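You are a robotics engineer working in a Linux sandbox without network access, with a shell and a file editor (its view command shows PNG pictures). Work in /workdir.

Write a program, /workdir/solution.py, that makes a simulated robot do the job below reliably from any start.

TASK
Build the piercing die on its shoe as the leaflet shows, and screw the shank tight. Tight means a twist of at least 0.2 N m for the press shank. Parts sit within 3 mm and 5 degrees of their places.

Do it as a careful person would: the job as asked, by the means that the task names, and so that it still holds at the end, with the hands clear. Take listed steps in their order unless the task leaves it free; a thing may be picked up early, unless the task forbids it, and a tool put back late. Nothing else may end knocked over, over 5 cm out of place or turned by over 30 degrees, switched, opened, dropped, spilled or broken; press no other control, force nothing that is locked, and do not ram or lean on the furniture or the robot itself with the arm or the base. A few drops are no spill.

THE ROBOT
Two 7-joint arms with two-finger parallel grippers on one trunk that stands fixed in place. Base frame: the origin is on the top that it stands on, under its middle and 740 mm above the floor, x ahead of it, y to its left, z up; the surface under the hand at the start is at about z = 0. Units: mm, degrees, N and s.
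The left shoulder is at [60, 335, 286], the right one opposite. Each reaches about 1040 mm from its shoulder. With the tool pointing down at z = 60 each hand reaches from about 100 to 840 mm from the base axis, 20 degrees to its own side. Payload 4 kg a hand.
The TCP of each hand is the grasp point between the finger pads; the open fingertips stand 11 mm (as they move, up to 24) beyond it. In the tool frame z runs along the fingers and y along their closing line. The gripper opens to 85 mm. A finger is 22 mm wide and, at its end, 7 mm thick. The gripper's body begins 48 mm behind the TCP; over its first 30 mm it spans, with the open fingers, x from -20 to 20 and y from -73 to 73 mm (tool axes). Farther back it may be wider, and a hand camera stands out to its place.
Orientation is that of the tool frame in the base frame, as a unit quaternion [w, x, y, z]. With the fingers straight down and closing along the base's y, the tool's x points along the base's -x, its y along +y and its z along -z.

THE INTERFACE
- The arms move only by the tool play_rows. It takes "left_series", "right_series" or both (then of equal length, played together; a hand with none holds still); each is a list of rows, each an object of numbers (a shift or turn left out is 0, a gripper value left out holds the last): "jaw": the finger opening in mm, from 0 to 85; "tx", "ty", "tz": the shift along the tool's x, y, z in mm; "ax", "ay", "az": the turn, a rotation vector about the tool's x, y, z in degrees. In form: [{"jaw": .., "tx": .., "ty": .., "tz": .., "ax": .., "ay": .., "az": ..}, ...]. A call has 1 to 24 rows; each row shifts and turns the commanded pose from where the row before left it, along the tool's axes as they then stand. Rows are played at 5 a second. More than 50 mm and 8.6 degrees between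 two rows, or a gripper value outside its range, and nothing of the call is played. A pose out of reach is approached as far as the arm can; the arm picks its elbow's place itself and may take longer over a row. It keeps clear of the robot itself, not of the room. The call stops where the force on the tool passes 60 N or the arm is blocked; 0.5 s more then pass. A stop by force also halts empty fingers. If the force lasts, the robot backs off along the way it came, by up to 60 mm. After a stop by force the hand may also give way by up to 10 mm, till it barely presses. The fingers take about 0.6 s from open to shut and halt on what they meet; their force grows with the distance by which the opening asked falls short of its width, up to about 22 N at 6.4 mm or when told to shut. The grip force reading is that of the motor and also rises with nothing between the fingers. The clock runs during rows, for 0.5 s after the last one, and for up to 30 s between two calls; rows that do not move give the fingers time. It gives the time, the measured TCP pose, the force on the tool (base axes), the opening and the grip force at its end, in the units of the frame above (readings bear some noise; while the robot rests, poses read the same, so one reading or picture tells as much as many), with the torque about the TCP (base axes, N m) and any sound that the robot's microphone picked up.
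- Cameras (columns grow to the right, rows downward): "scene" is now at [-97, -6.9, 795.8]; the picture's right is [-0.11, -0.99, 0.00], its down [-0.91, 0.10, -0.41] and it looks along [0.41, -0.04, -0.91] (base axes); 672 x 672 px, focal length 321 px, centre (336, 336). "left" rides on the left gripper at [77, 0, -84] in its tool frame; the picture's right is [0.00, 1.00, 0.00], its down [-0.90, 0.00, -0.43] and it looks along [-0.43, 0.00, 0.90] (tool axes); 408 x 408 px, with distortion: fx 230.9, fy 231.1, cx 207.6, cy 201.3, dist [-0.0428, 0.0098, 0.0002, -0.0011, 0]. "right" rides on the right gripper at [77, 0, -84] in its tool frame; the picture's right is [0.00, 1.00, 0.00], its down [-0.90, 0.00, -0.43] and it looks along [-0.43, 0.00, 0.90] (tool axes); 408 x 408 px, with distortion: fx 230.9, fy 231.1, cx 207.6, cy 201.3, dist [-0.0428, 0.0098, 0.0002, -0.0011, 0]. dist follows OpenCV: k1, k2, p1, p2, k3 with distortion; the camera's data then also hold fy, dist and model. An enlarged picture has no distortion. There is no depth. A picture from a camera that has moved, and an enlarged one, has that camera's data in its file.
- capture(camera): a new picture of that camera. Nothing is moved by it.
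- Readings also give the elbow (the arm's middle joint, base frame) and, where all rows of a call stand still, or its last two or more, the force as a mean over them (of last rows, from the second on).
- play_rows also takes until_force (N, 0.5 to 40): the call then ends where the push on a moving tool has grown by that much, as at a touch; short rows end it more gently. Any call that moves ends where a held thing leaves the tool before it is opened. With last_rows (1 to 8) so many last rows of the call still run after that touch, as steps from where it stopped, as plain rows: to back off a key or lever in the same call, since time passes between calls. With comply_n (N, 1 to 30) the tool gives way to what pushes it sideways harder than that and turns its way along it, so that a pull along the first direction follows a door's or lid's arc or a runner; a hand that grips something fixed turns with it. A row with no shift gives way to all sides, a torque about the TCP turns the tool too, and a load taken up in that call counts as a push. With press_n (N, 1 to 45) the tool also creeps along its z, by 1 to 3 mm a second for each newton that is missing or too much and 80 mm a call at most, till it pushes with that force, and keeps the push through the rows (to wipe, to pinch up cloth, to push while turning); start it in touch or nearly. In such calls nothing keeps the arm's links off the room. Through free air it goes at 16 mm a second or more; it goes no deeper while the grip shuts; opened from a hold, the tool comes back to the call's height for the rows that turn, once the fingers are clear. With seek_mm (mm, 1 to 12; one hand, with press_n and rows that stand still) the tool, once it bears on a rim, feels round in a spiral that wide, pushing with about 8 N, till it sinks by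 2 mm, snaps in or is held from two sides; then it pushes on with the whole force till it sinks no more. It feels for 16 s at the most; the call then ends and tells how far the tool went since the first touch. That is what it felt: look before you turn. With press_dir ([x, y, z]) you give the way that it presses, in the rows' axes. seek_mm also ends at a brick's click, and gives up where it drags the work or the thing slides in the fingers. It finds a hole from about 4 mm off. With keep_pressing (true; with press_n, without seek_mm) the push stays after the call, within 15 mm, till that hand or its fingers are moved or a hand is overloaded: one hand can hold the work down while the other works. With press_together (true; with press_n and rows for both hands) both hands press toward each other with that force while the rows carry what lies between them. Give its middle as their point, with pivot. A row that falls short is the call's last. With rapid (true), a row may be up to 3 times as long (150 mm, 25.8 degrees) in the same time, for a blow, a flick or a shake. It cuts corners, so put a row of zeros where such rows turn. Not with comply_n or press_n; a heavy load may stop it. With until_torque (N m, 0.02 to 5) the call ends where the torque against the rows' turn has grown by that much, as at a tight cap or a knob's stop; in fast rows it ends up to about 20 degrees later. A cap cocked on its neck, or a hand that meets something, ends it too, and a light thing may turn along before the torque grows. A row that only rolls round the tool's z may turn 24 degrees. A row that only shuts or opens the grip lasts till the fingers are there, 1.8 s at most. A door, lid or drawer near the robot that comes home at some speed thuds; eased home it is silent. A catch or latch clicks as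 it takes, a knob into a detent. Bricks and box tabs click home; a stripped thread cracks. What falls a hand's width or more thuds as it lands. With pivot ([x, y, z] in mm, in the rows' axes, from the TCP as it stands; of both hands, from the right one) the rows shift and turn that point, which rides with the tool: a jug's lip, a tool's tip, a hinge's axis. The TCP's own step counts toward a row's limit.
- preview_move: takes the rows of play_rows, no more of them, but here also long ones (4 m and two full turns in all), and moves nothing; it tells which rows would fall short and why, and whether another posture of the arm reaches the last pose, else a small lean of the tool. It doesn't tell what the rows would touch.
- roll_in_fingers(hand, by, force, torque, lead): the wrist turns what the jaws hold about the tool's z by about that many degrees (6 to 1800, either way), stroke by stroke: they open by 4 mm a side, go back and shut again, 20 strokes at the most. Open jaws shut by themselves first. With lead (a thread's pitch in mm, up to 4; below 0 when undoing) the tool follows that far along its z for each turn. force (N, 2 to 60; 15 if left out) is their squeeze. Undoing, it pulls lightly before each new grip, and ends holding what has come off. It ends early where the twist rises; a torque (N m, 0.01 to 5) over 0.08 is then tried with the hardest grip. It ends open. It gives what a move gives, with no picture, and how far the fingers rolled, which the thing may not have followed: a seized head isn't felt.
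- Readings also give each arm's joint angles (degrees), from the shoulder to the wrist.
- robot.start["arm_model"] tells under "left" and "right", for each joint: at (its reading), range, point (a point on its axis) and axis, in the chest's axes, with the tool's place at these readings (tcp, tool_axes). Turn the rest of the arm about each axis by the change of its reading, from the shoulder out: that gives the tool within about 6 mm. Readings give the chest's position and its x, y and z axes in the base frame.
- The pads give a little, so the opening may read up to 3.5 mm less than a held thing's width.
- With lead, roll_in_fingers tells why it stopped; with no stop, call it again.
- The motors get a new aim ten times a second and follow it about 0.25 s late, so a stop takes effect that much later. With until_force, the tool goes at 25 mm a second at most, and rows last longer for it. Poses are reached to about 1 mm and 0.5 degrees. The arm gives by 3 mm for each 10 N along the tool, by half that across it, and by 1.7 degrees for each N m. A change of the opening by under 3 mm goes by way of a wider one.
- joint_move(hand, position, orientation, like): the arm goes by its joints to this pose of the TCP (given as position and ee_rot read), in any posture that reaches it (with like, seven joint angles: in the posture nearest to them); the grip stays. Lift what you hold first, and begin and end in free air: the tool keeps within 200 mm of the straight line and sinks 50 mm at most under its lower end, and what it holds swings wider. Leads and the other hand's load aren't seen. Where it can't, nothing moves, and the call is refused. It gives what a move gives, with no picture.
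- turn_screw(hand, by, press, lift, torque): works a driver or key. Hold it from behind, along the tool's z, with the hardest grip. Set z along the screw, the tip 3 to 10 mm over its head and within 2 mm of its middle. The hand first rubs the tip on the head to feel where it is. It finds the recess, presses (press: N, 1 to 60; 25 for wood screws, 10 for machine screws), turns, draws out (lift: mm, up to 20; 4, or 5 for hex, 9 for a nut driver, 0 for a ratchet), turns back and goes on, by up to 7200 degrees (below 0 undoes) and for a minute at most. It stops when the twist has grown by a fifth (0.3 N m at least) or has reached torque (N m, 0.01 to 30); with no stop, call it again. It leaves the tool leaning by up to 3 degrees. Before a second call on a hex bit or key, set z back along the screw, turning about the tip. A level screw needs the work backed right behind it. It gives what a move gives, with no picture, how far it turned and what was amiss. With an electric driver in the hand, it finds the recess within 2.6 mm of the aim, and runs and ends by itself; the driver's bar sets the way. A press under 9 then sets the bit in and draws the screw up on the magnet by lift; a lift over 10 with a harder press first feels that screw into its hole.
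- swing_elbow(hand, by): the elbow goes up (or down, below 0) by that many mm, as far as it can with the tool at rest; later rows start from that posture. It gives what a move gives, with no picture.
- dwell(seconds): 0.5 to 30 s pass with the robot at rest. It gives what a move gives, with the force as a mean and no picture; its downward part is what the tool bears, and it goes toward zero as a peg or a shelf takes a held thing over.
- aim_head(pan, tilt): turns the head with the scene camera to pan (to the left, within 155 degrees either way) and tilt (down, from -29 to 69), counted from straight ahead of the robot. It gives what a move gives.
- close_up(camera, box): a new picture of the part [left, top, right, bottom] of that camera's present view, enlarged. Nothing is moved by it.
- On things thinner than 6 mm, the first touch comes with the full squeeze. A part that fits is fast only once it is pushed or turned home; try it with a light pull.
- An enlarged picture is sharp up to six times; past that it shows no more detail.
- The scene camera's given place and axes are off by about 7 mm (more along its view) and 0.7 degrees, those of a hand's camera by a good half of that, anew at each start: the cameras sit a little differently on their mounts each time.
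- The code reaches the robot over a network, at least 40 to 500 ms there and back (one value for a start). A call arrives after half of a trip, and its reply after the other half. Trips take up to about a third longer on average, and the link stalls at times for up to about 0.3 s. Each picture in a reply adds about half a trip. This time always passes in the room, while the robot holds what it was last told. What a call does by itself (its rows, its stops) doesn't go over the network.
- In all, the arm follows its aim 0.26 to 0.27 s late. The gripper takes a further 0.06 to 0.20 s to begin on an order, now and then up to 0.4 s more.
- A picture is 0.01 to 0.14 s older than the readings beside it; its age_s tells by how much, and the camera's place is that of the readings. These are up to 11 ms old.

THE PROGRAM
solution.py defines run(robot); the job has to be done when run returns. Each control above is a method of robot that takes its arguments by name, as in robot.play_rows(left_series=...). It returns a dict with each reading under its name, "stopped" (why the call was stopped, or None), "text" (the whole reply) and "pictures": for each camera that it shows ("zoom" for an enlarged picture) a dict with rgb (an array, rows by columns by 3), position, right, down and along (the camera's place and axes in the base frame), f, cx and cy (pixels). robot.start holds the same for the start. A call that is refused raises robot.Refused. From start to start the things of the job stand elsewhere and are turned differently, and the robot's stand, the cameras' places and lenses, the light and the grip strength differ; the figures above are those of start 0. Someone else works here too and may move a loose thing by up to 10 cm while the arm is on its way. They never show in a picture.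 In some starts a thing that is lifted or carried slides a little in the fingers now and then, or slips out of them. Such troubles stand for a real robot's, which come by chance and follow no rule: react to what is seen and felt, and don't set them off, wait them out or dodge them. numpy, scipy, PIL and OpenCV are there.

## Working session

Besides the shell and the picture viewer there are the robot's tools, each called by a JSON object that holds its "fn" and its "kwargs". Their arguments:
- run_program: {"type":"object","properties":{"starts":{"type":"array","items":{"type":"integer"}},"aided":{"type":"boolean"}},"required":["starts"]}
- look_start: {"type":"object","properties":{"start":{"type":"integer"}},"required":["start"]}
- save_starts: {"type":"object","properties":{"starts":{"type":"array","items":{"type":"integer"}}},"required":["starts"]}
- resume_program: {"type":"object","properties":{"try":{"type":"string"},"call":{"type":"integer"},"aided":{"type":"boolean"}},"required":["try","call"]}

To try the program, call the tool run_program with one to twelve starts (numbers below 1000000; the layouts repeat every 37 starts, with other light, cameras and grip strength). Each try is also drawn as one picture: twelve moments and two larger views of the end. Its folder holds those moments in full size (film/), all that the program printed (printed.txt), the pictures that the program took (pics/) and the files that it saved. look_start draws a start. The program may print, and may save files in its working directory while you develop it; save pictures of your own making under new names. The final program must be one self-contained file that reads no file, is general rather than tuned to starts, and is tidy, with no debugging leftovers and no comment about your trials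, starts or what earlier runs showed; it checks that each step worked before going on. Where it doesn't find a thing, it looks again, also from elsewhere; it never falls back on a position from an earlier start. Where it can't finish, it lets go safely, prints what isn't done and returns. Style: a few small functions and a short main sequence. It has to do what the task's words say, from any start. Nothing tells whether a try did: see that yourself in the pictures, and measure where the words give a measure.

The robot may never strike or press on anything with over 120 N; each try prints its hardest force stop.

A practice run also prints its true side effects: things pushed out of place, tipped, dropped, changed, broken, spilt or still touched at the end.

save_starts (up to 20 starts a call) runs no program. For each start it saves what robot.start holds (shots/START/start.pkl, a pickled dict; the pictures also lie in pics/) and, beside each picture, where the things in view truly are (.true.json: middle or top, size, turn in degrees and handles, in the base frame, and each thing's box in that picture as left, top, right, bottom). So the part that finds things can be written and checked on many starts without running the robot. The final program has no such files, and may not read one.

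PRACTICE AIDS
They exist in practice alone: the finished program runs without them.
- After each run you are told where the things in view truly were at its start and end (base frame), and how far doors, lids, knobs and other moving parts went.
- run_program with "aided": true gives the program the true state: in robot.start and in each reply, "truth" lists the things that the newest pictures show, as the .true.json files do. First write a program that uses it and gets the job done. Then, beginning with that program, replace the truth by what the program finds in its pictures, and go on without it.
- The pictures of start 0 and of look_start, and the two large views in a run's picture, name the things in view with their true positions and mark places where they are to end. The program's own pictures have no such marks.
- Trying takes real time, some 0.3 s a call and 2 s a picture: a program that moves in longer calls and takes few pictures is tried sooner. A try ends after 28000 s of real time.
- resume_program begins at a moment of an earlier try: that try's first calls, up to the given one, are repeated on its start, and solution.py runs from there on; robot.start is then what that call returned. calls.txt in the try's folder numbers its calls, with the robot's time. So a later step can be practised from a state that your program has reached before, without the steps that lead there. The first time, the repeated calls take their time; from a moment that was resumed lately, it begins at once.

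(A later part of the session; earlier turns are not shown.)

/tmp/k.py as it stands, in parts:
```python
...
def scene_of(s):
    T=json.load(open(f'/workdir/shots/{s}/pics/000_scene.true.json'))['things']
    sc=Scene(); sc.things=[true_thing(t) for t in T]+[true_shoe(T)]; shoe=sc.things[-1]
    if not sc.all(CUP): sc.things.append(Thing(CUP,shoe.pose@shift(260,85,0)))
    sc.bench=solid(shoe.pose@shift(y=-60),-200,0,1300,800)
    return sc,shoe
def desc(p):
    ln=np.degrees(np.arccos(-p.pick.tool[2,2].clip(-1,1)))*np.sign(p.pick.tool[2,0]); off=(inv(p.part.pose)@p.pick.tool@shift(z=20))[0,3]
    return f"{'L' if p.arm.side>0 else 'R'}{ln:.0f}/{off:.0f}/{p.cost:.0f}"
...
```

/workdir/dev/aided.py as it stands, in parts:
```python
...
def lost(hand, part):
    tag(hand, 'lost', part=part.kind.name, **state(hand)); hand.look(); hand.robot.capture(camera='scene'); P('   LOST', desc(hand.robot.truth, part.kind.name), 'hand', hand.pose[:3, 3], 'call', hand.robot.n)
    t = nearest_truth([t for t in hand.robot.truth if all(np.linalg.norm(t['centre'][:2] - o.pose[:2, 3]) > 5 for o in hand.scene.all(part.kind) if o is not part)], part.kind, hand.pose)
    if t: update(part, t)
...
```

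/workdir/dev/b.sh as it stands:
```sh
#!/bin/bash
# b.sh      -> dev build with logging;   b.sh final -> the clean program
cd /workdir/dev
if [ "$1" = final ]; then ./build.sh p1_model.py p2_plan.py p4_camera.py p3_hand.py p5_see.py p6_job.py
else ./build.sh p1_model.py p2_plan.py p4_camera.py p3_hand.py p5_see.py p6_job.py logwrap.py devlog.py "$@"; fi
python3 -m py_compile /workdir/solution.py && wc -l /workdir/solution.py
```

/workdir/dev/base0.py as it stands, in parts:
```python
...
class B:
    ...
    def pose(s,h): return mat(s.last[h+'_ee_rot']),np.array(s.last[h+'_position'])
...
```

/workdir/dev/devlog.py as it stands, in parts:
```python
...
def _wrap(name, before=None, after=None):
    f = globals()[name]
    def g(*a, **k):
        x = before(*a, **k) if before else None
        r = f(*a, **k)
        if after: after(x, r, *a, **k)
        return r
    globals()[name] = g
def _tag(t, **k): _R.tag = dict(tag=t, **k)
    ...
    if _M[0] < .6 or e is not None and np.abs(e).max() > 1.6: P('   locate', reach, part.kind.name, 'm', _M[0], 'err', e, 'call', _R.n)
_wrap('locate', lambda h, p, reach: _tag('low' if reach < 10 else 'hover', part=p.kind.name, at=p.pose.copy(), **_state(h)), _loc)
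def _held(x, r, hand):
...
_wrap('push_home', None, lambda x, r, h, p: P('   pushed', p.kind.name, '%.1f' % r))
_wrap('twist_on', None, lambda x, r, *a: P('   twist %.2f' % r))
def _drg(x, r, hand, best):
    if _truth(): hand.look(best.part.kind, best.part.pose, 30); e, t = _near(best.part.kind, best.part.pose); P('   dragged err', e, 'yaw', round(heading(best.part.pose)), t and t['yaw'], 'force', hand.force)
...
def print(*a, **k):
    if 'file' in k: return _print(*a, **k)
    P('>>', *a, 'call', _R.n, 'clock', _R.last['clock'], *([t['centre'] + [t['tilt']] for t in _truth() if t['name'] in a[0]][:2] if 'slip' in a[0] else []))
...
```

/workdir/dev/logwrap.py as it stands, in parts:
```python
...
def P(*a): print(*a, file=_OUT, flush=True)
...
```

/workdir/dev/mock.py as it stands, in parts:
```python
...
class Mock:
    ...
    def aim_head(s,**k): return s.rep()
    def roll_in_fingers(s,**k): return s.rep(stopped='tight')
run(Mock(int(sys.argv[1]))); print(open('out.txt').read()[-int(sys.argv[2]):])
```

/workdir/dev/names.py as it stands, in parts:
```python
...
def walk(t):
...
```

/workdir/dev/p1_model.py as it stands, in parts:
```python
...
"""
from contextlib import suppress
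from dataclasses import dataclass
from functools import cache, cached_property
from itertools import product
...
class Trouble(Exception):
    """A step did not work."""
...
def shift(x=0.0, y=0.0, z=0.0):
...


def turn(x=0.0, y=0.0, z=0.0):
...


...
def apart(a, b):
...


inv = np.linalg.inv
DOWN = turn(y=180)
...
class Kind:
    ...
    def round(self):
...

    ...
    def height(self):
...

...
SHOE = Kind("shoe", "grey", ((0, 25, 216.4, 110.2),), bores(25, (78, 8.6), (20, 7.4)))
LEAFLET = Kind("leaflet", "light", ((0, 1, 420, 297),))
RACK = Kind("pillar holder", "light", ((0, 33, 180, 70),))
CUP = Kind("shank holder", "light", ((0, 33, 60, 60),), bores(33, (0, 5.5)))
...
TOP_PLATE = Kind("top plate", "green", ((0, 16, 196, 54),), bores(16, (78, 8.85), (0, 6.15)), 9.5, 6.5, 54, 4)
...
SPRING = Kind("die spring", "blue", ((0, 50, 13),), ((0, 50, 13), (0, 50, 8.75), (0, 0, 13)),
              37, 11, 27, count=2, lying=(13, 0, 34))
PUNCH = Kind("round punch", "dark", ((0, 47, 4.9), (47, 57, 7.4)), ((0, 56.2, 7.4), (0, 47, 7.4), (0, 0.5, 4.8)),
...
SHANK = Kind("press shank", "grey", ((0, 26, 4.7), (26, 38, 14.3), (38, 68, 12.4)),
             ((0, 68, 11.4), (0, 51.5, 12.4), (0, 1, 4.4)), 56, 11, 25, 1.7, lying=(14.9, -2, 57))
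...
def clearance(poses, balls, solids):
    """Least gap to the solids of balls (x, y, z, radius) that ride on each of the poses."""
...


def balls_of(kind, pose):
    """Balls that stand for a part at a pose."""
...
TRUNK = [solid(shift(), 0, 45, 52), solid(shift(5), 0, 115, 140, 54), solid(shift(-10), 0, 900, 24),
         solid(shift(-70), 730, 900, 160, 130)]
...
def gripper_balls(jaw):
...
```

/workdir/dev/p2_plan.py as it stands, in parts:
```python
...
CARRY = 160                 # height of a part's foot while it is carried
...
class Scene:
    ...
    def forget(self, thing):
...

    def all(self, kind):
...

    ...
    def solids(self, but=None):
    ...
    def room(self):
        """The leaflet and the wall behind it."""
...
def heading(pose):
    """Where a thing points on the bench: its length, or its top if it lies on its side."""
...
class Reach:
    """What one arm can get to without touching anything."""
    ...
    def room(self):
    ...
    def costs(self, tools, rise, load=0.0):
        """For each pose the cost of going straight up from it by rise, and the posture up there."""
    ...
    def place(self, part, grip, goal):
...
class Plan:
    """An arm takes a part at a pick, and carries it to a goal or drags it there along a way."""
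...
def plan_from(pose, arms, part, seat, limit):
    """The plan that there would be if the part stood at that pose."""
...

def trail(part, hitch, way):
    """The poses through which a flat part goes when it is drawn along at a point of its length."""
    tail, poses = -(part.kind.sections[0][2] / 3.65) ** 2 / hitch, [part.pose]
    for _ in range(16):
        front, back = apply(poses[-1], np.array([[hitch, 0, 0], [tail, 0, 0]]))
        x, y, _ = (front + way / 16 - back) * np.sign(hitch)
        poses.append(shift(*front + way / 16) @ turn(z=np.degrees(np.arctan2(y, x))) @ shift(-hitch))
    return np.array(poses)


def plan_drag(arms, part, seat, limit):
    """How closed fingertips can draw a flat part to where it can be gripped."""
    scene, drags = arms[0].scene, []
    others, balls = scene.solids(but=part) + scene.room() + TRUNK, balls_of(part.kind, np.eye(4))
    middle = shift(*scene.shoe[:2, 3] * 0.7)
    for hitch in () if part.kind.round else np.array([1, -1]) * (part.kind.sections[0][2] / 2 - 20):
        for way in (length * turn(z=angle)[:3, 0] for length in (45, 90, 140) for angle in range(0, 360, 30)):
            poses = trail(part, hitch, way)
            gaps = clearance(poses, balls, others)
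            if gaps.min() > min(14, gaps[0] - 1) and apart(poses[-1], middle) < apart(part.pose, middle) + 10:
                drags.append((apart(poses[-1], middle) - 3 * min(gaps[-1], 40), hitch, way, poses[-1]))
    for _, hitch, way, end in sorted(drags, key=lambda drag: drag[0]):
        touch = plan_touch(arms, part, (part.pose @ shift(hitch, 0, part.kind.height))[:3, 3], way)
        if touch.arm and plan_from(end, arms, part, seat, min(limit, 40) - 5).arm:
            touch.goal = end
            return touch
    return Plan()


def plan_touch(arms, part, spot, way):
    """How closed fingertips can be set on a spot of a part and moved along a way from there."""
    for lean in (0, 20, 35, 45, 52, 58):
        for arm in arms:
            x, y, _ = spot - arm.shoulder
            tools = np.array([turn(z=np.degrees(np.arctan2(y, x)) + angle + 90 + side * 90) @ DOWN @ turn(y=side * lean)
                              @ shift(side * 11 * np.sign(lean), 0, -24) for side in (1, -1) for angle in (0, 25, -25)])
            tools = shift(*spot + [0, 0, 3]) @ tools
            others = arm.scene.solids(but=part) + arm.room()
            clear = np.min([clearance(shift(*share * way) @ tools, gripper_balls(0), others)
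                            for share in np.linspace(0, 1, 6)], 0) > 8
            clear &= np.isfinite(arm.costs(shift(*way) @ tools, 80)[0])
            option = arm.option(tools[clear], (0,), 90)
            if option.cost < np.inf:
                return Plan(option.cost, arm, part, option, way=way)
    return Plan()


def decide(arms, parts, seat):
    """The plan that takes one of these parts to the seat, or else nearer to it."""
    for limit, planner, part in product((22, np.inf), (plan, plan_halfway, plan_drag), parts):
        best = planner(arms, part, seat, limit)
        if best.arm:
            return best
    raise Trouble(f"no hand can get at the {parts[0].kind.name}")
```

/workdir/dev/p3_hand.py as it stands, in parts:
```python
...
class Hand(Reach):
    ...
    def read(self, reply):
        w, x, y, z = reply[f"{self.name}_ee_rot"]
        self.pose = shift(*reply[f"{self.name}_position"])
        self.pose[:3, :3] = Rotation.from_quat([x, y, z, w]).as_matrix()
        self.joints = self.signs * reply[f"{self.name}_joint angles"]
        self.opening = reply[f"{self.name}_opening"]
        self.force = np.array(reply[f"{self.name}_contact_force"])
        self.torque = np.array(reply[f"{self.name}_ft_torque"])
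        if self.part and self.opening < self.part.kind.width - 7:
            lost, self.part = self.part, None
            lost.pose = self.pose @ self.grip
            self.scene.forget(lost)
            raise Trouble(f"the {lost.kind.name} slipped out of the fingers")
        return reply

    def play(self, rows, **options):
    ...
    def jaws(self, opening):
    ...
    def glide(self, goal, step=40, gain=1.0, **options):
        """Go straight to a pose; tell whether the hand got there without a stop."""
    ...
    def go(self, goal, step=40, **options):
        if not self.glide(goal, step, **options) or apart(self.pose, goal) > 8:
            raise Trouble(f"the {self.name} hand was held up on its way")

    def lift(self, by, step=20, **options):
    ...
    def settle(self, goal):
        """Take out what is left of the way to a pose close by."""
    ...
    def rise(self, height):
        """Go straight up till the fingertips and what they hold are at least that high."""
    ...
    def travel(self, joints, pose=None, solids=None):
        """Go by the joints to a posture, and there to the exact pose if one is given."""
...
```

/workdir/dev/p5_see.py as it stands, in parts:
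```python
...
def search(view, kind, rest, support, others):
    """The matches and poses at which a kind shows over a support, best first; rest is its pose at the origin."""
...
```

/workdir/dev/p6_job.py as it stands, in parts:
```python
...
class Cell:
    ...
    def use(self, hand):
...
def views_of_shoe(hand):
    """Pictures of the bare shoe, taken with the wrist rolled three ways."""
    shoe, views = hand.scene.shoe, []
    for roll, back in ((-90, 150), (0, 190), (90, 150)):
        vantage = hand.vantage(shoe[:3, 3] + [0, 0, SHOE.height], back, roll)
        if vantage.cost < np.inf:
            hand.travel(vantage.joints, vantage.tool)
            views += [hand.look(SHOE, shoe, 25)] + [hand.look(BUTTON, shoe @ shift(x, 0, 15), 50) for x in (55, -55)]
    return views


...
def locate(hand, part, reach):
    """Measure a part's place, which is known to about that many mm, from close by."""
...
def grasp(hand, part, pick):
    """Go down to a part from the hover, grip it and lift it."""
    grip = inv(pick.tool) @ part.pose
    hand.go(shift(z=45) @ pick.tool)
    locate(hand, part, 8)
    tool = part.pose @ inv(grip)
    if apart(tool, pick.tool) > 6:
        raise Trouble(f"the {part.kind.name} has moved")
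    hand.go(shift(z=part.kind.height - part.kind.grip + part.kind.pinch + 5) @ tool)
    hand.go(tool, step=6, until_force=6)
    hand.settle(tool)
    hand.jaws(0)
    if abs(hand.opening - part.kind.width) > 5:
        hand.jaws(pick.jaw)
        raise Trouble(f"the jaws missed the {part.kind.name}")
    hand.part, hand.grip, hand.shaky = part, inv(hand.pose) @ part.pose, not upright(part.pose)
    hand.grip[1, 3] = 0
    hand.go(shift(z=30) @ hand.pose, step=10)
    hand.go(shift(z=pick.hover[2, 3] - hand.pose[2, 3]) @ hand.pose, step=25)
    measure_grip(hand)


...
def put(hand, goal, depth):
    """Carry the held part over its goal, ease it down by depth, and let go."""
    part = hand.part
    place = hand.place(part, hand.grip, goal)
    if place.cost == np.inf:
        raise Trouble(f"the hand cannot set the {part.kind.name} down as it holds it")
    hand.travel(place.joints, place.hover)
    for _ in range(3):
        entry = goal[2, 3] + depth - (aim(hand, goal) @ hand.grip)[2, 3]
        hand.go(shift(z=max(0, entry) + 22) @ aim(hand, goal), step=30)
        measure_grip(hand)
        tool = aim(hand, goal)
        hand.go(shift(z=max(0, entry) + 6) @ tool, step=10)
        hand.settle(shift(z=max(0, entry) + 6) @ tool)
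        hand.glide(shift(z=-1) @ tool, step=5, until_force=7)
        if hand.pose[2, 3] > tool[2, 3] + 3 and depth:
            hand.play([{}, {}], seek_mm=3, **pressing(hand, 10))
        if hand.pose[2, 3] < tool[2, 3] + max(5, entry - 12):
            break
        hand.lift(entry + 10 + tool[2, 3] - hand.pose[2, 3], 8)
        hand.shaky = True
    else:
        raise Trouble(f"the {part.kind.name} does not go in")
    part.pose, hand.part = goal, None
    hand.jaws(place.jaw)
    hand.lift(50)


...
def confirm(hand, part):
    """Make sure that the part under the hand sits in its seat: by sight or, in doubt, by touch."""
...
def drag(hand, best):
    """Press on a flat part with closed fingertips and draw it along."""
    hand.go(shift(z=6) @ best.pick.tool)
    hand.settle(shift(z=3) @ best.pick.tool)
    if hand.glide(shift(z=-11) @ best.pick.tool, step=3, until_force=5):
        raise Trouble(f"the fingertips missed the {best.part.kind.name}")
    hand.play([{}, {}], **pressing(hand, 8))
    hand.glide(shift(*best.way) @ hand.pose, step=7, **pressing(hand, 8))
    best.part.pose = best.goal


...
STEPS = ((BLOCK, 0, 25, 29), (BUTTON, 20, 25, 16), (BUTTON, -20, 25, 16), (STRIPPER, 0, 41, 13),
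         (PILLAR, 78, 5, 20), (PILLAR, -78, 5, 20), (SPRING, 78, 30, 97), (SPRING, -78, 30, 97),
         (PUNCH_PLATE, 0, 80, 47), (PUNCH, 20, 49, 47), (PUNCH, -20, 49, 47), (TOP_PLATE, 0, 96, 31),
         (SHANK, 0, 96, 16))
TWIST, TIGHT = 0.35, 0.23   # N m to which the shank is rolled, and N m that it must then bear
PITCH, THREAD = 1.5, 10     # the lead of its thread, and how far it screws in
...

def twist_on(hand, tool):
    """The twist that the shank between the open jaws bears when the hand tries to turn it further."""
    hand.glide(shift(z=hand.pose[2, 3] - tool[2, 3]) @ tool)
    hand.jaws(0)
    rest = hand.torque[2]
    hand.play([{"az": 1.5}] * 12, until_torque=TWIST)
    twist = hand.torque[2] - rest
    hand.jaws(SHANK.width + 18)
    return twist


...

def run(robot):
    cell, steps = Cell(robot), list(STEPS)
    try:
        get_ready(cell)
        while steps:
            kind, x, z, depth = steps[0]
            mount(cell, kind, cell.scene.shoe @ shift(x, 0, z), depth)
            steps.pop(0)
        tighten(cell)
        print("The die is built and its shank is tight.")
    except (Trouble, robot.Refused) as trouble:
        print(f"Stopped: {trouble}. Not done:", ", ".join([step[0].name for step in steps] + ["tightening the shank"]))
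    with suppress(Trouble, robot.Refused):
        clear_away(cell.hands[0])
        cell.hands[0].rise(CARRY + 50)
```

```bash
cd /workdir/dev; python3 - <<'E'
import re
def sub(f,a,b):
    s=open(f).read(); assert s.count(a)==1,(f,a,s.count(a)); open(f,'w').write(s.replace(a,b))
# ---- plan
sub('p2_plan.py','''def trail(part, hitch, way):
    """The poses through which a flat part goes when it is drawn along at a point of its length."""
    tail, poses = -(part.kind.sections[0][2] / 3.65) ** 2 / hitch, [part.pose]
''','''def trail(part, hitch, way, drawbar):
    """The poses through which a flat part goes when it is drawn along at a point of its length:
    it swings in like a trailer whose wheels are that far behind."""
    tail, poses = hitch - np.sign(hitch) * drawbar, [part.pose]
''')
sub('p2_plan.py','''            poses = trail(part, hitch, way)
            gaps = clearance(poses, balls, others)
            if gaps.min() > min(14, gaps[0] - 1) and apart(poses[-1], middle) < apart(part.pose, middle) + 10:
                drags.append((apart(poses[-1], middle) - 3 * min(gaps[-1], 40), hitch, way, poses[-1]))
''','''            trails = np.array([trail(part, hitch, way, drawbar) for drawbar in (110, 170, 280)])
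            gaps, end = clearance(trails, balls, others).min(0), trails[1, -1]
            if gaps.min() > min(12, gaps[0] - 1) and apart(end, middle) < apart(part.pose, middle) + 10:
                drags.append((apart(end, middle) - 3 * min(gaps[-1], 40), hitch, way, end))
''')
sub('p2_plan.py','''    for lean in (0, 20, 35, 45, 52, 58):
        for arm in arms:
            x, y, _ = spot - arm.shoulder
            tools = np.array([turn(z=np.degrees(np.arctan2(y, x)) + angle + 90 + side * 90) @ DOWN @ turn(y=side * lean)
                              @ shift(side * 11 * np.sign(lean), 0, -24) for side in (1, -1) for angle in (0, 25, -25)])
            tools = shift(*spot + [0, 0, 3]) @ tools
            others = arm.scene.solids(but=part) + arm.room()
            clear = np.min([clearance(shift(*share * way) @ tools, gripper_balls(0), others)
                            for share in np.linspace(0, 1, 6)], 0) > 8
            clear &= np.isfinite(arm.costs(shift(*way) @ tools, 80)[0])
            option = arm.option(tools[clear], (0,), 90)
            if option.cost < np.inf:
                return Plan(option.cost, arm, part, option, way=way)
    return Plan()
''','''    best = Plan()
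    for lean, arm in product((0, 20, 35, 45, 52, 58), arms):
        x, y, _ = spot - arm.shoulder
        tools = np.array([turn(z=np.degrees(np.arctan2(y, x)) + angle + 90 + side * 90) @ DOWN @ turn(y=side * lean)
                          @ shift(side * 11 * np.sign(lean), 0, -24) for side in (1, -1) for angle in (0, 25, -25)])
        tools = shift(*spot + [0, 0, 3]) @ tools
        tools = tools[np.isfinite(arm.costs(shift(*way) @ tools, 80)[0])]
        sweep = np.array([shift(*share * way - [0, 0, 10]) @ tools for share in np.linspace(0, 1, 6)])
        gaps = clearance(sweep, gripper_balls(0), arm.scene.solids(but=part) + arm.room()).min(0)
        option = arm.option(tools[gaps > 8], (0,), 90)
        if option.cost + lean / 10 < best.cost:
            best = Plan(option.cost + lean / 10, arm, part, option, way=way)
    return best
''')
# ---- model
sub('p1_model.py','''              37, 11, 27, count=2, lying=(13, 0, 34))''','''              37, 11, 27, count=2, sunk=29, lying=(13, 0, 34))''')
sub('p1_model.py','''from contextlib import suppress
''','''import re
from contextlib import suppress
''')
# ---- hand
sub('p3_hand.py','''            self.scene.forget(lost)
''','''            self.scene.forget(lost)
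            self.jaws(lost.kind.width)
''')
sub('p3_hand.py','''        if not self.glide(goal, step, **options) or apart(self.pose, goal) > 8:
''','''        unstopped = self.glide(goal, step, **options)
        if unstopped and apart(self.pose, goal) > 3:
            self.play([{}] * 3)             # far out, the arm takes longer to follow
        if not unstopped or apart(self.pose, goal) > 8:
''')
# ---- job
sub('p6_job.py','''    """Pictures of the bare shoe, taken with the wrist rolled three ways."""
    shoe, views = hand.scene.shoe, []
    for roll, back in ((-90, 150), (0, 190), (90, 150)):
        vantage = hand.vantage(shoe[:3, 3] + [0, 0, SHOE.height], back, roll)
''','''    """Pictures of the bare shoe, taken over either end of it with the wrist rolled three ways."""
    shoe, views = hand.scene.shoe, []
    for roll, end, back in ((-90, 70, 150), (0, -70, 190), (0, 70, 150), (90, -70, 150)):
        vantage = hand.vantage((shoe @ shift(end, 0, SHOE.height))[:3, 3], back, roll)
''')
sub('p6_job.py','''    hand.settle(tool)
    hand.jaws(0)
    if abs''','''    hand.settle(tool)
    locate(hand, part, 4)
    if apart(part.pose @ inv(grip), tool) > 3.5:
        raise Trouble(f"the {part.kind.name} has moved")
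    hand.jaws(0)
    if abs''')
sub('p6_job.py','''    hand.jaws(place.jaw)
    hand.lift(50)
''','''    hand.jaws(place.jaw)
    hand.go(shift(z=50) @ hand.pose, step=20)
''')
sub('p6_job.py','''    """Press on a flat part with closed fingertips and draw it along."""
    hand.go(shift(z=6) @ best.pick.tool)
    hand.settle(shift(z=3) @ best.pick.tool)
    if hand.glide(shift(z=-11) @ best.pick.tool, step=3, until_force=5):
''','''    """Press closed fingertips on a flat part, or into a hole of it, and draw it along."""
    hand.go(shift(z=6) @ best.pick.tool)
    hand.settle(shift(z=3) @ best.pick.tool)
    if hand.glide(shift(z=-best.part.kind.height - 3) @ best.pick.tool, step=3, until_force=5):
''')
s=open('p6_job.py').read()
a=s.index('def twist_on'); b=s.index('def run(')
s=s[:a]+'''def twist_of(reply):
    """The twist at which rolling has stopped; 0 if it has not."""
    why = reply["stopped"] or ""
    told = re.search(r"([\\d.]+) N m", why)
    return float(told[1]) if told else TWIST * ("rose to the torque asked" in why)


def tighten(cell):
    """Grip the shank from straight above and roll it home; check its twist and its height."""
    shank = cell.scene.all(SHANK)[0]
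    cell.hands[0].rise(CARRY + 30)
    pick, hand = min(((hand.pick(shank, shank.pose, 0), hand) for hand in cell.hands), key=lambda each: each[0].cost)
    if pick.cost == np.inf:
        raise Trouble("no hand can get over the shank")
    cell.use(hand).jaws(pick.jaw)
    hand.travel(pick.joints, shift(z=20) @ pick.hover)
    hand.go(pick.tool, step=6, until_force=6)
    hand.settle(pick.tool)
    rolls = (hand.read(cell.robot.roll_in_fingers(hand=hand.name, by=1800, torque=TWIST, lead=PITCH)) for _ in range(8))
    tight = any(twist_of(reply) > TIGHT for reply in rolls)
    hand.go(shift(z=50) @ hand.pose, step=20)
    if not tight:
        raise Trouble("the shank does not get tight")
    shank.pose = shift(z=-THREAD) @ shank.pose
    confirm(hand, shank)


'''+s[b:]
s=s.replace("TWIST, TIGHT = 0.35, 0.23   # N m to which the shank is rolled, and N m that it must then bear","TWIST, TIGHT = 0.35, 0.23   # N m to which the shank is rolled, and N m from which it counts as tight")
open('p6_job.py','w').write(s)
sub('devlog.py',"""_wrap('twist_on', None, lambda x, r, *a: P('   twist %.2f' % r))\n""","")
sub('devlog.py',"""_tag('low' if reach < 10 else 'hover',""","""_tag('last' if reach < 5 else 'low' if reach < 10 else 'hover',""")
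E
./b.sh; cd ..; export OMP_NUM_THREADS=1; python3 dev/names.py; for s in 6 7 12 14; do timeout 500 python3 /tmp/k.py $s; done
```

```text
1504 /workdir/solution.py
undefined _R in _truth
undefined _R in _tag
undefined _R in lambda
undefined _R in lambda
undefined _R in lambda
undefined _R in _rev
undefined _R in lambda
undefined _R in _loc
undefined _R in _held
undefined _R in _conf
undefined _R in print
undefined _R in run
unused {'_tm'}
unused members {'torque'}
6 [590.  90.] 6s tpl:*drag R45/75/7 3s* tpl:R40/38/14
7 [590.  90.] 42s blo:*drag R20/-29/7 2s* tpl:**NONE**
12 [510. -90.] 5s blo:*drag L35/-27/6 2s*
14 [590.  90.] 46s but:*stage L30/1/8 1s* ppl:*drag R20/-76/4 2s* tpl:**NONE**
```

```bash
cd /workdir; export OMP_NUM_THREADS=1; cat > /tmp/d5.py <<'E'
import sys; argv=sys.argv; __name__='x'
exec(open('/tmp/k.py').read())
for s in map(int,argv[1:]):
    sc,shoe=scene_of(s); arms=[Reach(1,sc),Reach(-1,sc)]
    for kind,x,z,d in STEPS[:-2]:
        p=[p for p in sc.all(kind) if not p.seated][0]; p.pose=shoe.pose@shift(x,0,z); p.seated=True
    part=sc.all(TOP_PLATE)[0]; seat=shoe.pose@shift(0,0,96)
    print(s,part.pose[:2,3],heading(part.pose),[(t.kind.name,t.pose[:2,3],round(heading(t.pose))) for t in sc.things if t.kind in(CUP,RACK,LEAFLET,SHANK)])
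    scene=sc; others, balls = scene.solids(but=part) + scene.room() + TRUNK, balls_of(part.kind, np.eye(4)); middle = shift(*scene.shoe[:2, 3] * 0.7); drags=[]
    for hitch in (78,-78):
        for way in (length * turn(z=angle)[:3, 0] for length in (45, 90, 140) for angle in range(0, 360, 30)):
            trails = np.array([trail(part, hitch, way, drawbar) for drawbar in (110, 170, 280)])
            gaps, end = clearance(trails, balls, others).min(0), trails[1, -1]
            if gaps.min() > min(12, gaps[0] - 1) and apart(end, middle) < apart(part.pose, middle) + 10:
                drags.append((apart(end, middle) - 3 * min(gaps[-1], 40), hitch, way, end,gaps.min()))
    for c,hitch,way,end,g in sorted(drags,key=lambda d:d[0])[:12]:
        t=plan_touch(arms,part,(part.pose @ shift(hitch, 0, 16))[:3, 3], way); p=plan_from(end,arms,part,seat,np.inf)
        print('  ',round(c),hitch,way[:2],'gap',round(g),'end',end[:2,3],round(heading(end)),'touch',np.round(t.cost),'then',np.round(p.cost))
E
python3 /tmp/d5.py 7 14
```

```text
7 [986. 112.] -85.0 [('press shank', array([769.,  47.]), 171), ('leaflet', array([590., 293.]), -90), ('pillar holder', array([256., 125.]), 4), ('shank holder', array([850., 175.]), 0)]
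   414 78 [ -70. -121.] gap 54 end [942. -11.] -104 touch 13.0 then inf
   427 78 [-78. -45.] gap 33 end [940.  63.] -109 touch inf then inf
   428 78 [-45. -78.] gap 54 end [960.  33.] -99 touch 13.0 then inf
   431 78 [-45.   0.] gap 47 end [961. 111.] -100 touch 13.0 then inf
   431 -78 [ -70. -121.] gap 32 end [962.  11.] -48 touch 7.0 then 37.0
   432 78 [-39. -23.] gap 52 end [964.  89.] -98 touch 13.0 then inf
   437 78 [-39.  22.] gap 50 end [965. 134.] -98 touch 13.0 then inf
   441 78 [-23. -39.] gap 61 end [974.  73.] -93 touch 13.0 then inf
   442 78 [-121.  -70.] gap 18 end [909.  33.] -118 touch inf then 41.0
   444 -78 [-23. -39.] gap 44 end [977.  75.] -75 touch 7.0 then inf
   444 -78 [-45.  78.] gap 38 end [954. 192.] -75 touch inf then inf
   445 78 [-45.  78.] gap 41 end [963. 189.] -102 touch 13.0 then inf
14 [972. 146.] -108.0 [('press shank', array([755., 172.]), -17), ('leaflet', array([590., 293.]), -90), ('pillar holder', array([263.,  90.]), -20), ('shank holder', array([850., 175.]), 0)]
   379 78 [ -70. -121.] gap 44 end [910.  21.] -115 touch 7.0 then inf
   400 78 [-45. -78.] gap 47 end [933.  66.] -113 touch 7.0 then inf
   405 -78 [-45. -78.] gap 42 end [938.  65.] -100 touch 9.0 then inf
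   414 -78 [  -0. -140.] gap 58 end [946.  21.] -130 touch 10.0 then 36.0
   414 -78 [ -70. -121.] gap 30 end [923.  21.] -93 touch 10.0 then inf
   422 78 [-23. -39.] gap 52 end [953. 106.] -111 touch 7.0 then inf
   423 -78 [-23. -39.] gap 51 end [954. 106.] -104 touch 9.0 then inf
   424 -78 [ -0. -90.] gap 58 end [957.  63.] -120 touch 10.0 then inf
   426 78 [-39. -23.] gap 36 end [944. 119.] -117 touch 7.0 then inf
   428 -78 [-39. -23.] gap 37 end [948. 120.] -97 touch 9.0 then inf
   429 78 [  -0. -140.] gap 59 end [959.   9.] -98 touch 9.0 then inf
   429 78 [ -0. -90.] gap 59 end [962.  58.] -101 touch 9.0 then inf
```

```bash
cd /workdir/dev; python3 - <<'E'
s=open('p2_plan.py').read()
a=s.index('def plan_drag'); b=s.index('def plan_touch')
s=s[:a]+'''def drags(scene, part):
    """Hitch, way and end pose of the drags that bring a flat part nearer and touch nothing; best first."""
    others, balls = scene.solids(but=part) + scene.room() + TRUNK, balls_of(part.kind, np.eye(4))
    middle, found = shift(*scene.shoe[:2, 3] * 0.7), []
    for side, length, angle in product((1, -1), (50, 100, 150), range(0, 360, 30)):
        hitch, way = side * (part.kind.sections[0][2] / 2 - 20), length * turn(z=angle)[:3, 0]
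        trails = np.array([trail(part, hitch, way, drawbar) for drawbar in (110, 170, 280)])
        gaps, end = clearance(trails, balls, others).min(0), trails[1, -1]
        if gaps.min() > min(12, gaps[0] - 1) and apart(end, middle) < apart(part.pose, middle) + 10:
            found.append((apart(end, middle) - 3 * min(gaps[-1], 30), hitch, way, end))
    return [drag[1:] for drag in sorted(found, key=lambda drag: drag[0])]


def plan_drag(arms, part, seat, limit):
    """How closed fingertips can draw a flat part to where it can be gripped or, with no limit, just nearer."""
    for hitch, way, end in () if part.kind.round else drags(arms[0].scene, part):
        touch = plan_touch(arms, part, (part.pose @ shift(hitch, 0, part.kind.height))[:3, 3], way)
        if touch.cost < limit and (limit == np.inf or plan_from(end, arms, part, seat, limit - 5).arm):
            touch.goal = end
            return touch
    return Plan()


'''+s[b:]
s=s.replace('''    for limit, planner, part in product((22, np.inf), (plan, plan_halfway, plan_drag), parts):
        best = planner''','''    means = ((plan, 22), (plan_halfway, 22), (plan_drag, 22), (plan, 30), (plan_halfway, 30),
             (plan_drag, np.inf), (plan, np.inf), (plan_halfway, np.inf))
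    for (planner, limit), part in product(means, parts):
        best = planner''')
open('p2_plan.py','w').write(s)
E
cd ..; export OMP_NUM_THREADS=1; timeout 560 python3 /tmp/k.py $(seq 0 19)
```

```text
0 [390. -40.] 4s 
1 [390.  10.] 5s 
2 [390.  10.] 7s but:*stage R30/-1/6 1s*
3 [390. -40.] 5s 
4 [590.  90.] 10s tpl:*drag L20/-69/4 5s*
5 [390. -90.] 4s 
6 [590.  90.] 8s tpl:*drag R45/75/7 3s* tpl:R40/38/13
7 [590.  90.] 29s blo:*drag R35/35/6 5s* blo:R20/-3/14 tpl:*drag L58/79/13 17s* tpl:*drag R35/75/6 3s*
8 [590.  90.] 4s tpl:L50/-17/20
9 [390. -90.] 4s 
10 [590.  90.] 9s tpl:*drag R-52/-75/7 4s* tpl:L30/-39/14
11 [540.  90.] 34s tpl:*drag L58/79/15 26s* tpl:*drag R35/73/6 4s*
12 [510. -90.] 9s blo:*drag L35/-27/6 3s*
13 [590.  90.] 27s tpl:*drag R58/76/11 20s* tpl:*drag L35/-81/6 3s*
14 [590.  90.] 29s but:*stage L30/1/8 1s* ppl:*drag R20/-76/4 2s* tpl:*drag L45/78/6 20s* tpl:*drag R35/76/5 3s*
15 [ 410. -141.] 4s blo:R-10/-20/12
16 [390. -90.] 5s 
17 [590.  90.] 7s tpl:*stage L40/-38/18 4s*
18 [340.  10.] 5s but:*stage R40/3/11 2s*
19 [390. -90.] 4s but:L-10/-1/12 ppl:R-40/6/11
```

```bash
cd /workdir/dev; python3 - <<'E'
s=open('p2_plan.py').read()
a=s.index('def drags'); b=s.index('def plan_touch')
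s=s[:a]+'''def drags(arms, part):
    """The drags that bring a flat part nearer and touch nothing on the way."""
    scene = arms[0].scene
    others, balls = scene.solids(but=part) + scene.room() + TRUNK, balls_of(part.kind, np.eye(4))
    middle = shift(*scene.shoe[:2, 3] * 0.7)
    for side, length, angle in product((1, -1), (50, 100, 150), range(0, 360, 30)):
        hitch, way = side * (part.kind.sections[0][2] / 2 - 20), length * turn(z=angle)[:3, 0]
        trails = np.array([trail(part, hitch, way, drawbar) for drawbar in (110, 170, 280)])
        gaps, end = clearance(trails, balls, others).min(0), trails[1, -1]
        gain = apart(part.pose, middle) - apart(end, middle)
        if gaps.min() > min(12, gaps[0] - 1) and gain > -10:
            touch = plan_touch(arms, part, (part.pose @ shift(hitch, 0, part.kind.height))[:3, 3], way)
            if touch.arm:
                yield replace(touch, goal=end, cost=touch.cost + (150 - gain) / 10 + max(0, 30 - gaps[-1]) / 3)


def plan_drag(arms, part, seat, limit):
    """How closed fingertips can draw a flat part to where it can be gripped or, with no limit, just nearer."""
    for best in () if part.kind.round else sorted(drags(arms, part), key=lambda drag: drag.cost)[:16]:
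        if limit == np.inf or plan_from(best.goal, arms, part, seat, limit - 5).arm:
            return best
    return Plan()


'''+s[b:]
open('p2_plan.py','w').write(s)
s=open('p1_model.py').read()
s=s.replace("from dataclasses import dataclass\n","from dataclasses import dataclass, replace\n")
open('p1_model.py','w').write(s)
E
cd ..; export OMP_NUM_THREADS=1; timeout 560 python3 /tmp/k.py 4 6 7 10 11 12 13 14
```

```text
4 [590.  90.] 13s tpl:*drag L20/-69/11 8s*
6 [590.  90.] 13s tpl:*drag R45/75/11 8s* tpl:R40/38/13
7 [590.  90.] 51s blo:*drag R35/35/12 7s* blo:R20/-3/14 tpl:*drag L45/-77/20 18s* tpl:*drag R58/-78/15 20s* tpl:R40/6/18
10 [590.  90.] 12s tpl:*drag L45/-74/9 8s* tpl:R50/5/13
11 [540.  90.] 60s tpl:*drag L45/-78/17 25s* tpl:*drag L45/82/20 12s* tpl:*drag L45/80/26 7s* tpl:*drag L45/79/23 12s*
12 [510. -90.] 15s blo:*drag L35/-27/8 11s*
13 [590.  90.] 33s tpl:*drag L45/77/14 21s* tpl:*drag R35/72/12 8s*
14 [590.  90.] 45s but:*stage L30/1/8 1s* ppl:*drag R20/-76/5 10s* tpl:*drag L45/78/14 22s* tpl:*drag R35/76/10 9s*
```

```bash
cd /workdir; export OMP_NUM_THREADS=1; cat > /tmp/d5.py <<'E'
import sys; argv=sys.argv; __name__='x'
exec(open('/tmp/k.py').read())
for s in map(int,argv[1:]):
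    sc,shoe=scene_of(s); arms=[Reach(1,sc),Reach(-1,sc)]
    for kind,x,z,d in STEPS[:-2]:
        p=[p for p in sc.all(kind) if not p.seated][0]; p.pose=shoe.pose@shift(x,0,z); p.seated=True
    part=sc.all(TOP_PLATE)[0]; seat=shoe.pose@shift(0,0,96)
    print(s,part.pose[:2,3],heading(part.pose),[(t.kind.name,t.pose[:2,3],round(heading(t.pose))) for t in sc.things if t.kind in(CUP,RACK,LEAFLET,SHANK)])
    for it in range(6):
        p=decide(arms,[part],seat)
        if p.way is None: print('  ->',desc(p)); break
        for d in sorted(drags(arms,part),key=lambda d:d.cost)[:5]: print('     ',desc(d),np.round(d.pick.cost),d.way[:2],d.goal[:2,3],round(heading(d.goal)))
        print('  ',desc(p),p.way[:2],p.goal[:2,3],round(heading(p.goal))); part.pose=p.goal
E
python3 /tmp/d5.py 11
```

```text
11 [981. 124.] -73.0 [('press shank', array([550., -34.]), 138), ('leaflet', array([561., 295.]), -90), ('pillar holder', array([303., 155.]), 1), ('shank holder', array([800., 175.]), 0)]
      L45/-78/17 3.0 [-87.  50.] [916. 185.] -55
      L45/-76/19 2.0 [ -75. -130.] [953.  34.] -27
      L45/-76/19 2.0 [-50.   0.] [950. 133.] -58
      L45/-76/19 2.0 [-43.  25.] [951. 154.] -63
      L45/-76/19 2.0 [-43. -25.] [958. 109.] -56
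   L45/-78/17 [-87.  50.] [916. 185.] -55
      L45/82/20 2.0 [-25.  43.] [890. 227.] -53
      L45/82/24 2.0 [-43.  25.] [883. 216.] -63
      L45/82/24 2.0 [ 0. 50.] [905. 225.] -44
      L52/81/24 4.0 [  -0. -100.] [934.  94.] -70
      L45/82/25 2.0 [ -0. -50.] [926. 141.] -63
   L45/82/20 [-25.  43.] [890. 227.] -53
      L45/80/27 2.0 [ -0. -50.] [900. 183.] -62
   L45/80/27 [ -0. -50.] [900. 183.] -62
      L45/81/23 2.0 [-25.  43.] [876. 227.] -63
      L45/81/25 2.0 [ 0. 50.] [889. 227.] -53
      L45/81/25 2.0 [  -0. -100.] [915.  89.] -74
      L58/80/25 4.0 [  -0. -150.] [920.  41.] -78
      L45/81/25 2.0 [-50.  87.] [852. 271.] -64
   L45/81/23 [-25.  43.] [876. 227.] -63
      L35/82/25 2.0 [-25.  43.] [852. 271.] -64
   L35/82/25 [-25.  43.] [852. 271.] -64
      L35/82/24 2.0 [ 25. -43.] [876. 227.] -63
   L35/82/24 [ 25. -43.] [876. 227.] -63
```

```bash
cd /workdir/dev; python3 - <<'E'
def sub(f,a,b):
    s=open(f).read(); assert s.count(a)==1,(f,a,s.count(a)); open(f,'w').write(s.replace(a,b))
sub('p2_plan.py','''    """The drags that bring a flat part nearer and touch nothing on the way."""''','''    """The drags that bring a flat part toward the open bench in front of the shoe, and touch nothing."""''')
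sub('p2_plan.py','''    middle = shift(*scene.shoe[:2, 3] * 0.7)
''','''    front = shift(*(2 * scene.shoe - scene.all(LEAFLET)[0].pose)[:2, 3])
''')
sub('p2_plan.py','''gain = apart(part.pose, middle) - apart(end, middle)''','''gain = apart(part.pose, front) - apart(end, front)''')
sub('p2_plan.py','''and gain > -10:''','''and gain > 0:''')
sub('p2_plan.py','''(150 - gain) / 10''','''(150 - gain) / 8''')
E
cd ..; export OMP_NUM_THREADS=1; timeout 560 python3 /tmp/k.py 4 6 7 10 11 12 13 14
```

```text
4 [590.  90.] 9s tpl:*drag L20/-69/8 5s*
6 [590.  90.] 10s tpl:*drag R45/75/10 7s* tpl:R50/17/14
7 [590.  90.] 48s blo:*drag R35/35/14 6s* blo:R20/-3/14 tpl:*drag L45/-77/17 16s* tpl:*drag R58/-78/15 21s* tpl:R40/6/18
10 [590.  90.] 10s tpl:*drag L45/-74/7 7s* tpl:R50/5/13
11 [540.  90.] 31s tpl:*drag L45/-76/18 19s* tpl:*drag L35/-71/8 8s* tpl:R40/-16/12
12 [510. -90.] 15s blo:*drag L35/-27/8 11s*
13 [590.  90.] 35s tpl:*drag L45/77/10 22s* tpl:*drag R35/72/8 8s*
14 [590.  90.] 44s but:*stage L30/1/8 1s* ppl:*drag R20/-76/7 9s* tpl:*drag L45/78/10 21s* tpl:*drag R35/73/8 9s*
```

```bash
cd /workdir; export OMP_NUM_THREADS=1; sed -i 's/and gain > 0:/and gain > -55:/' dev/p2_plan.py; sed -i "s/stopped='tight'/stopped='the twist at the wrist rose to the torque asked for'/" dev/mock.py; sed -i '/self.torque = np.array/d' dev/p3_hand.py; dev/b.sh; timeout 500 python3 dev/mock.py 0 700
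```

```text
1510 /workdir/solution.py
The die is built and its shank is tight.

   held m 0 moved [ 0. -0.  0.] tilt 0.0 err [ 0. -0.  0.] 0 call 322
   seated m 0 err [ 0. -0.  1.] 0 call 327
   locate 12 press shank m 0 err [ 0.  0. -0.] call 331
plan press shank r c0 [ 458. -369.   69.] lean -0  call 332
   locate 8 press shank m 0 err [ 0.  0. -0.] call 334
   locate 4 press shank m 0 err [ 0.  0. -0.] call 337
   held m 0 moved [0. 0. 0.] tilt 0.0 err [0. 0. 0.] 0 call 341
   held m 0 moved [ 0. -0.  0.] tilt 0.0 err [ 0. -0.  0.] 0 call 344
   seated m 0 err [0. 0. 1.] 0 call 349
   stop 353 roll_in_fingers the twist at the wrist rose to the torque asked for
   seated m 0 err [ 0.  0. -9.] 0 call 355
>> The die is built and its shank is tight. call 355 clock 354
```

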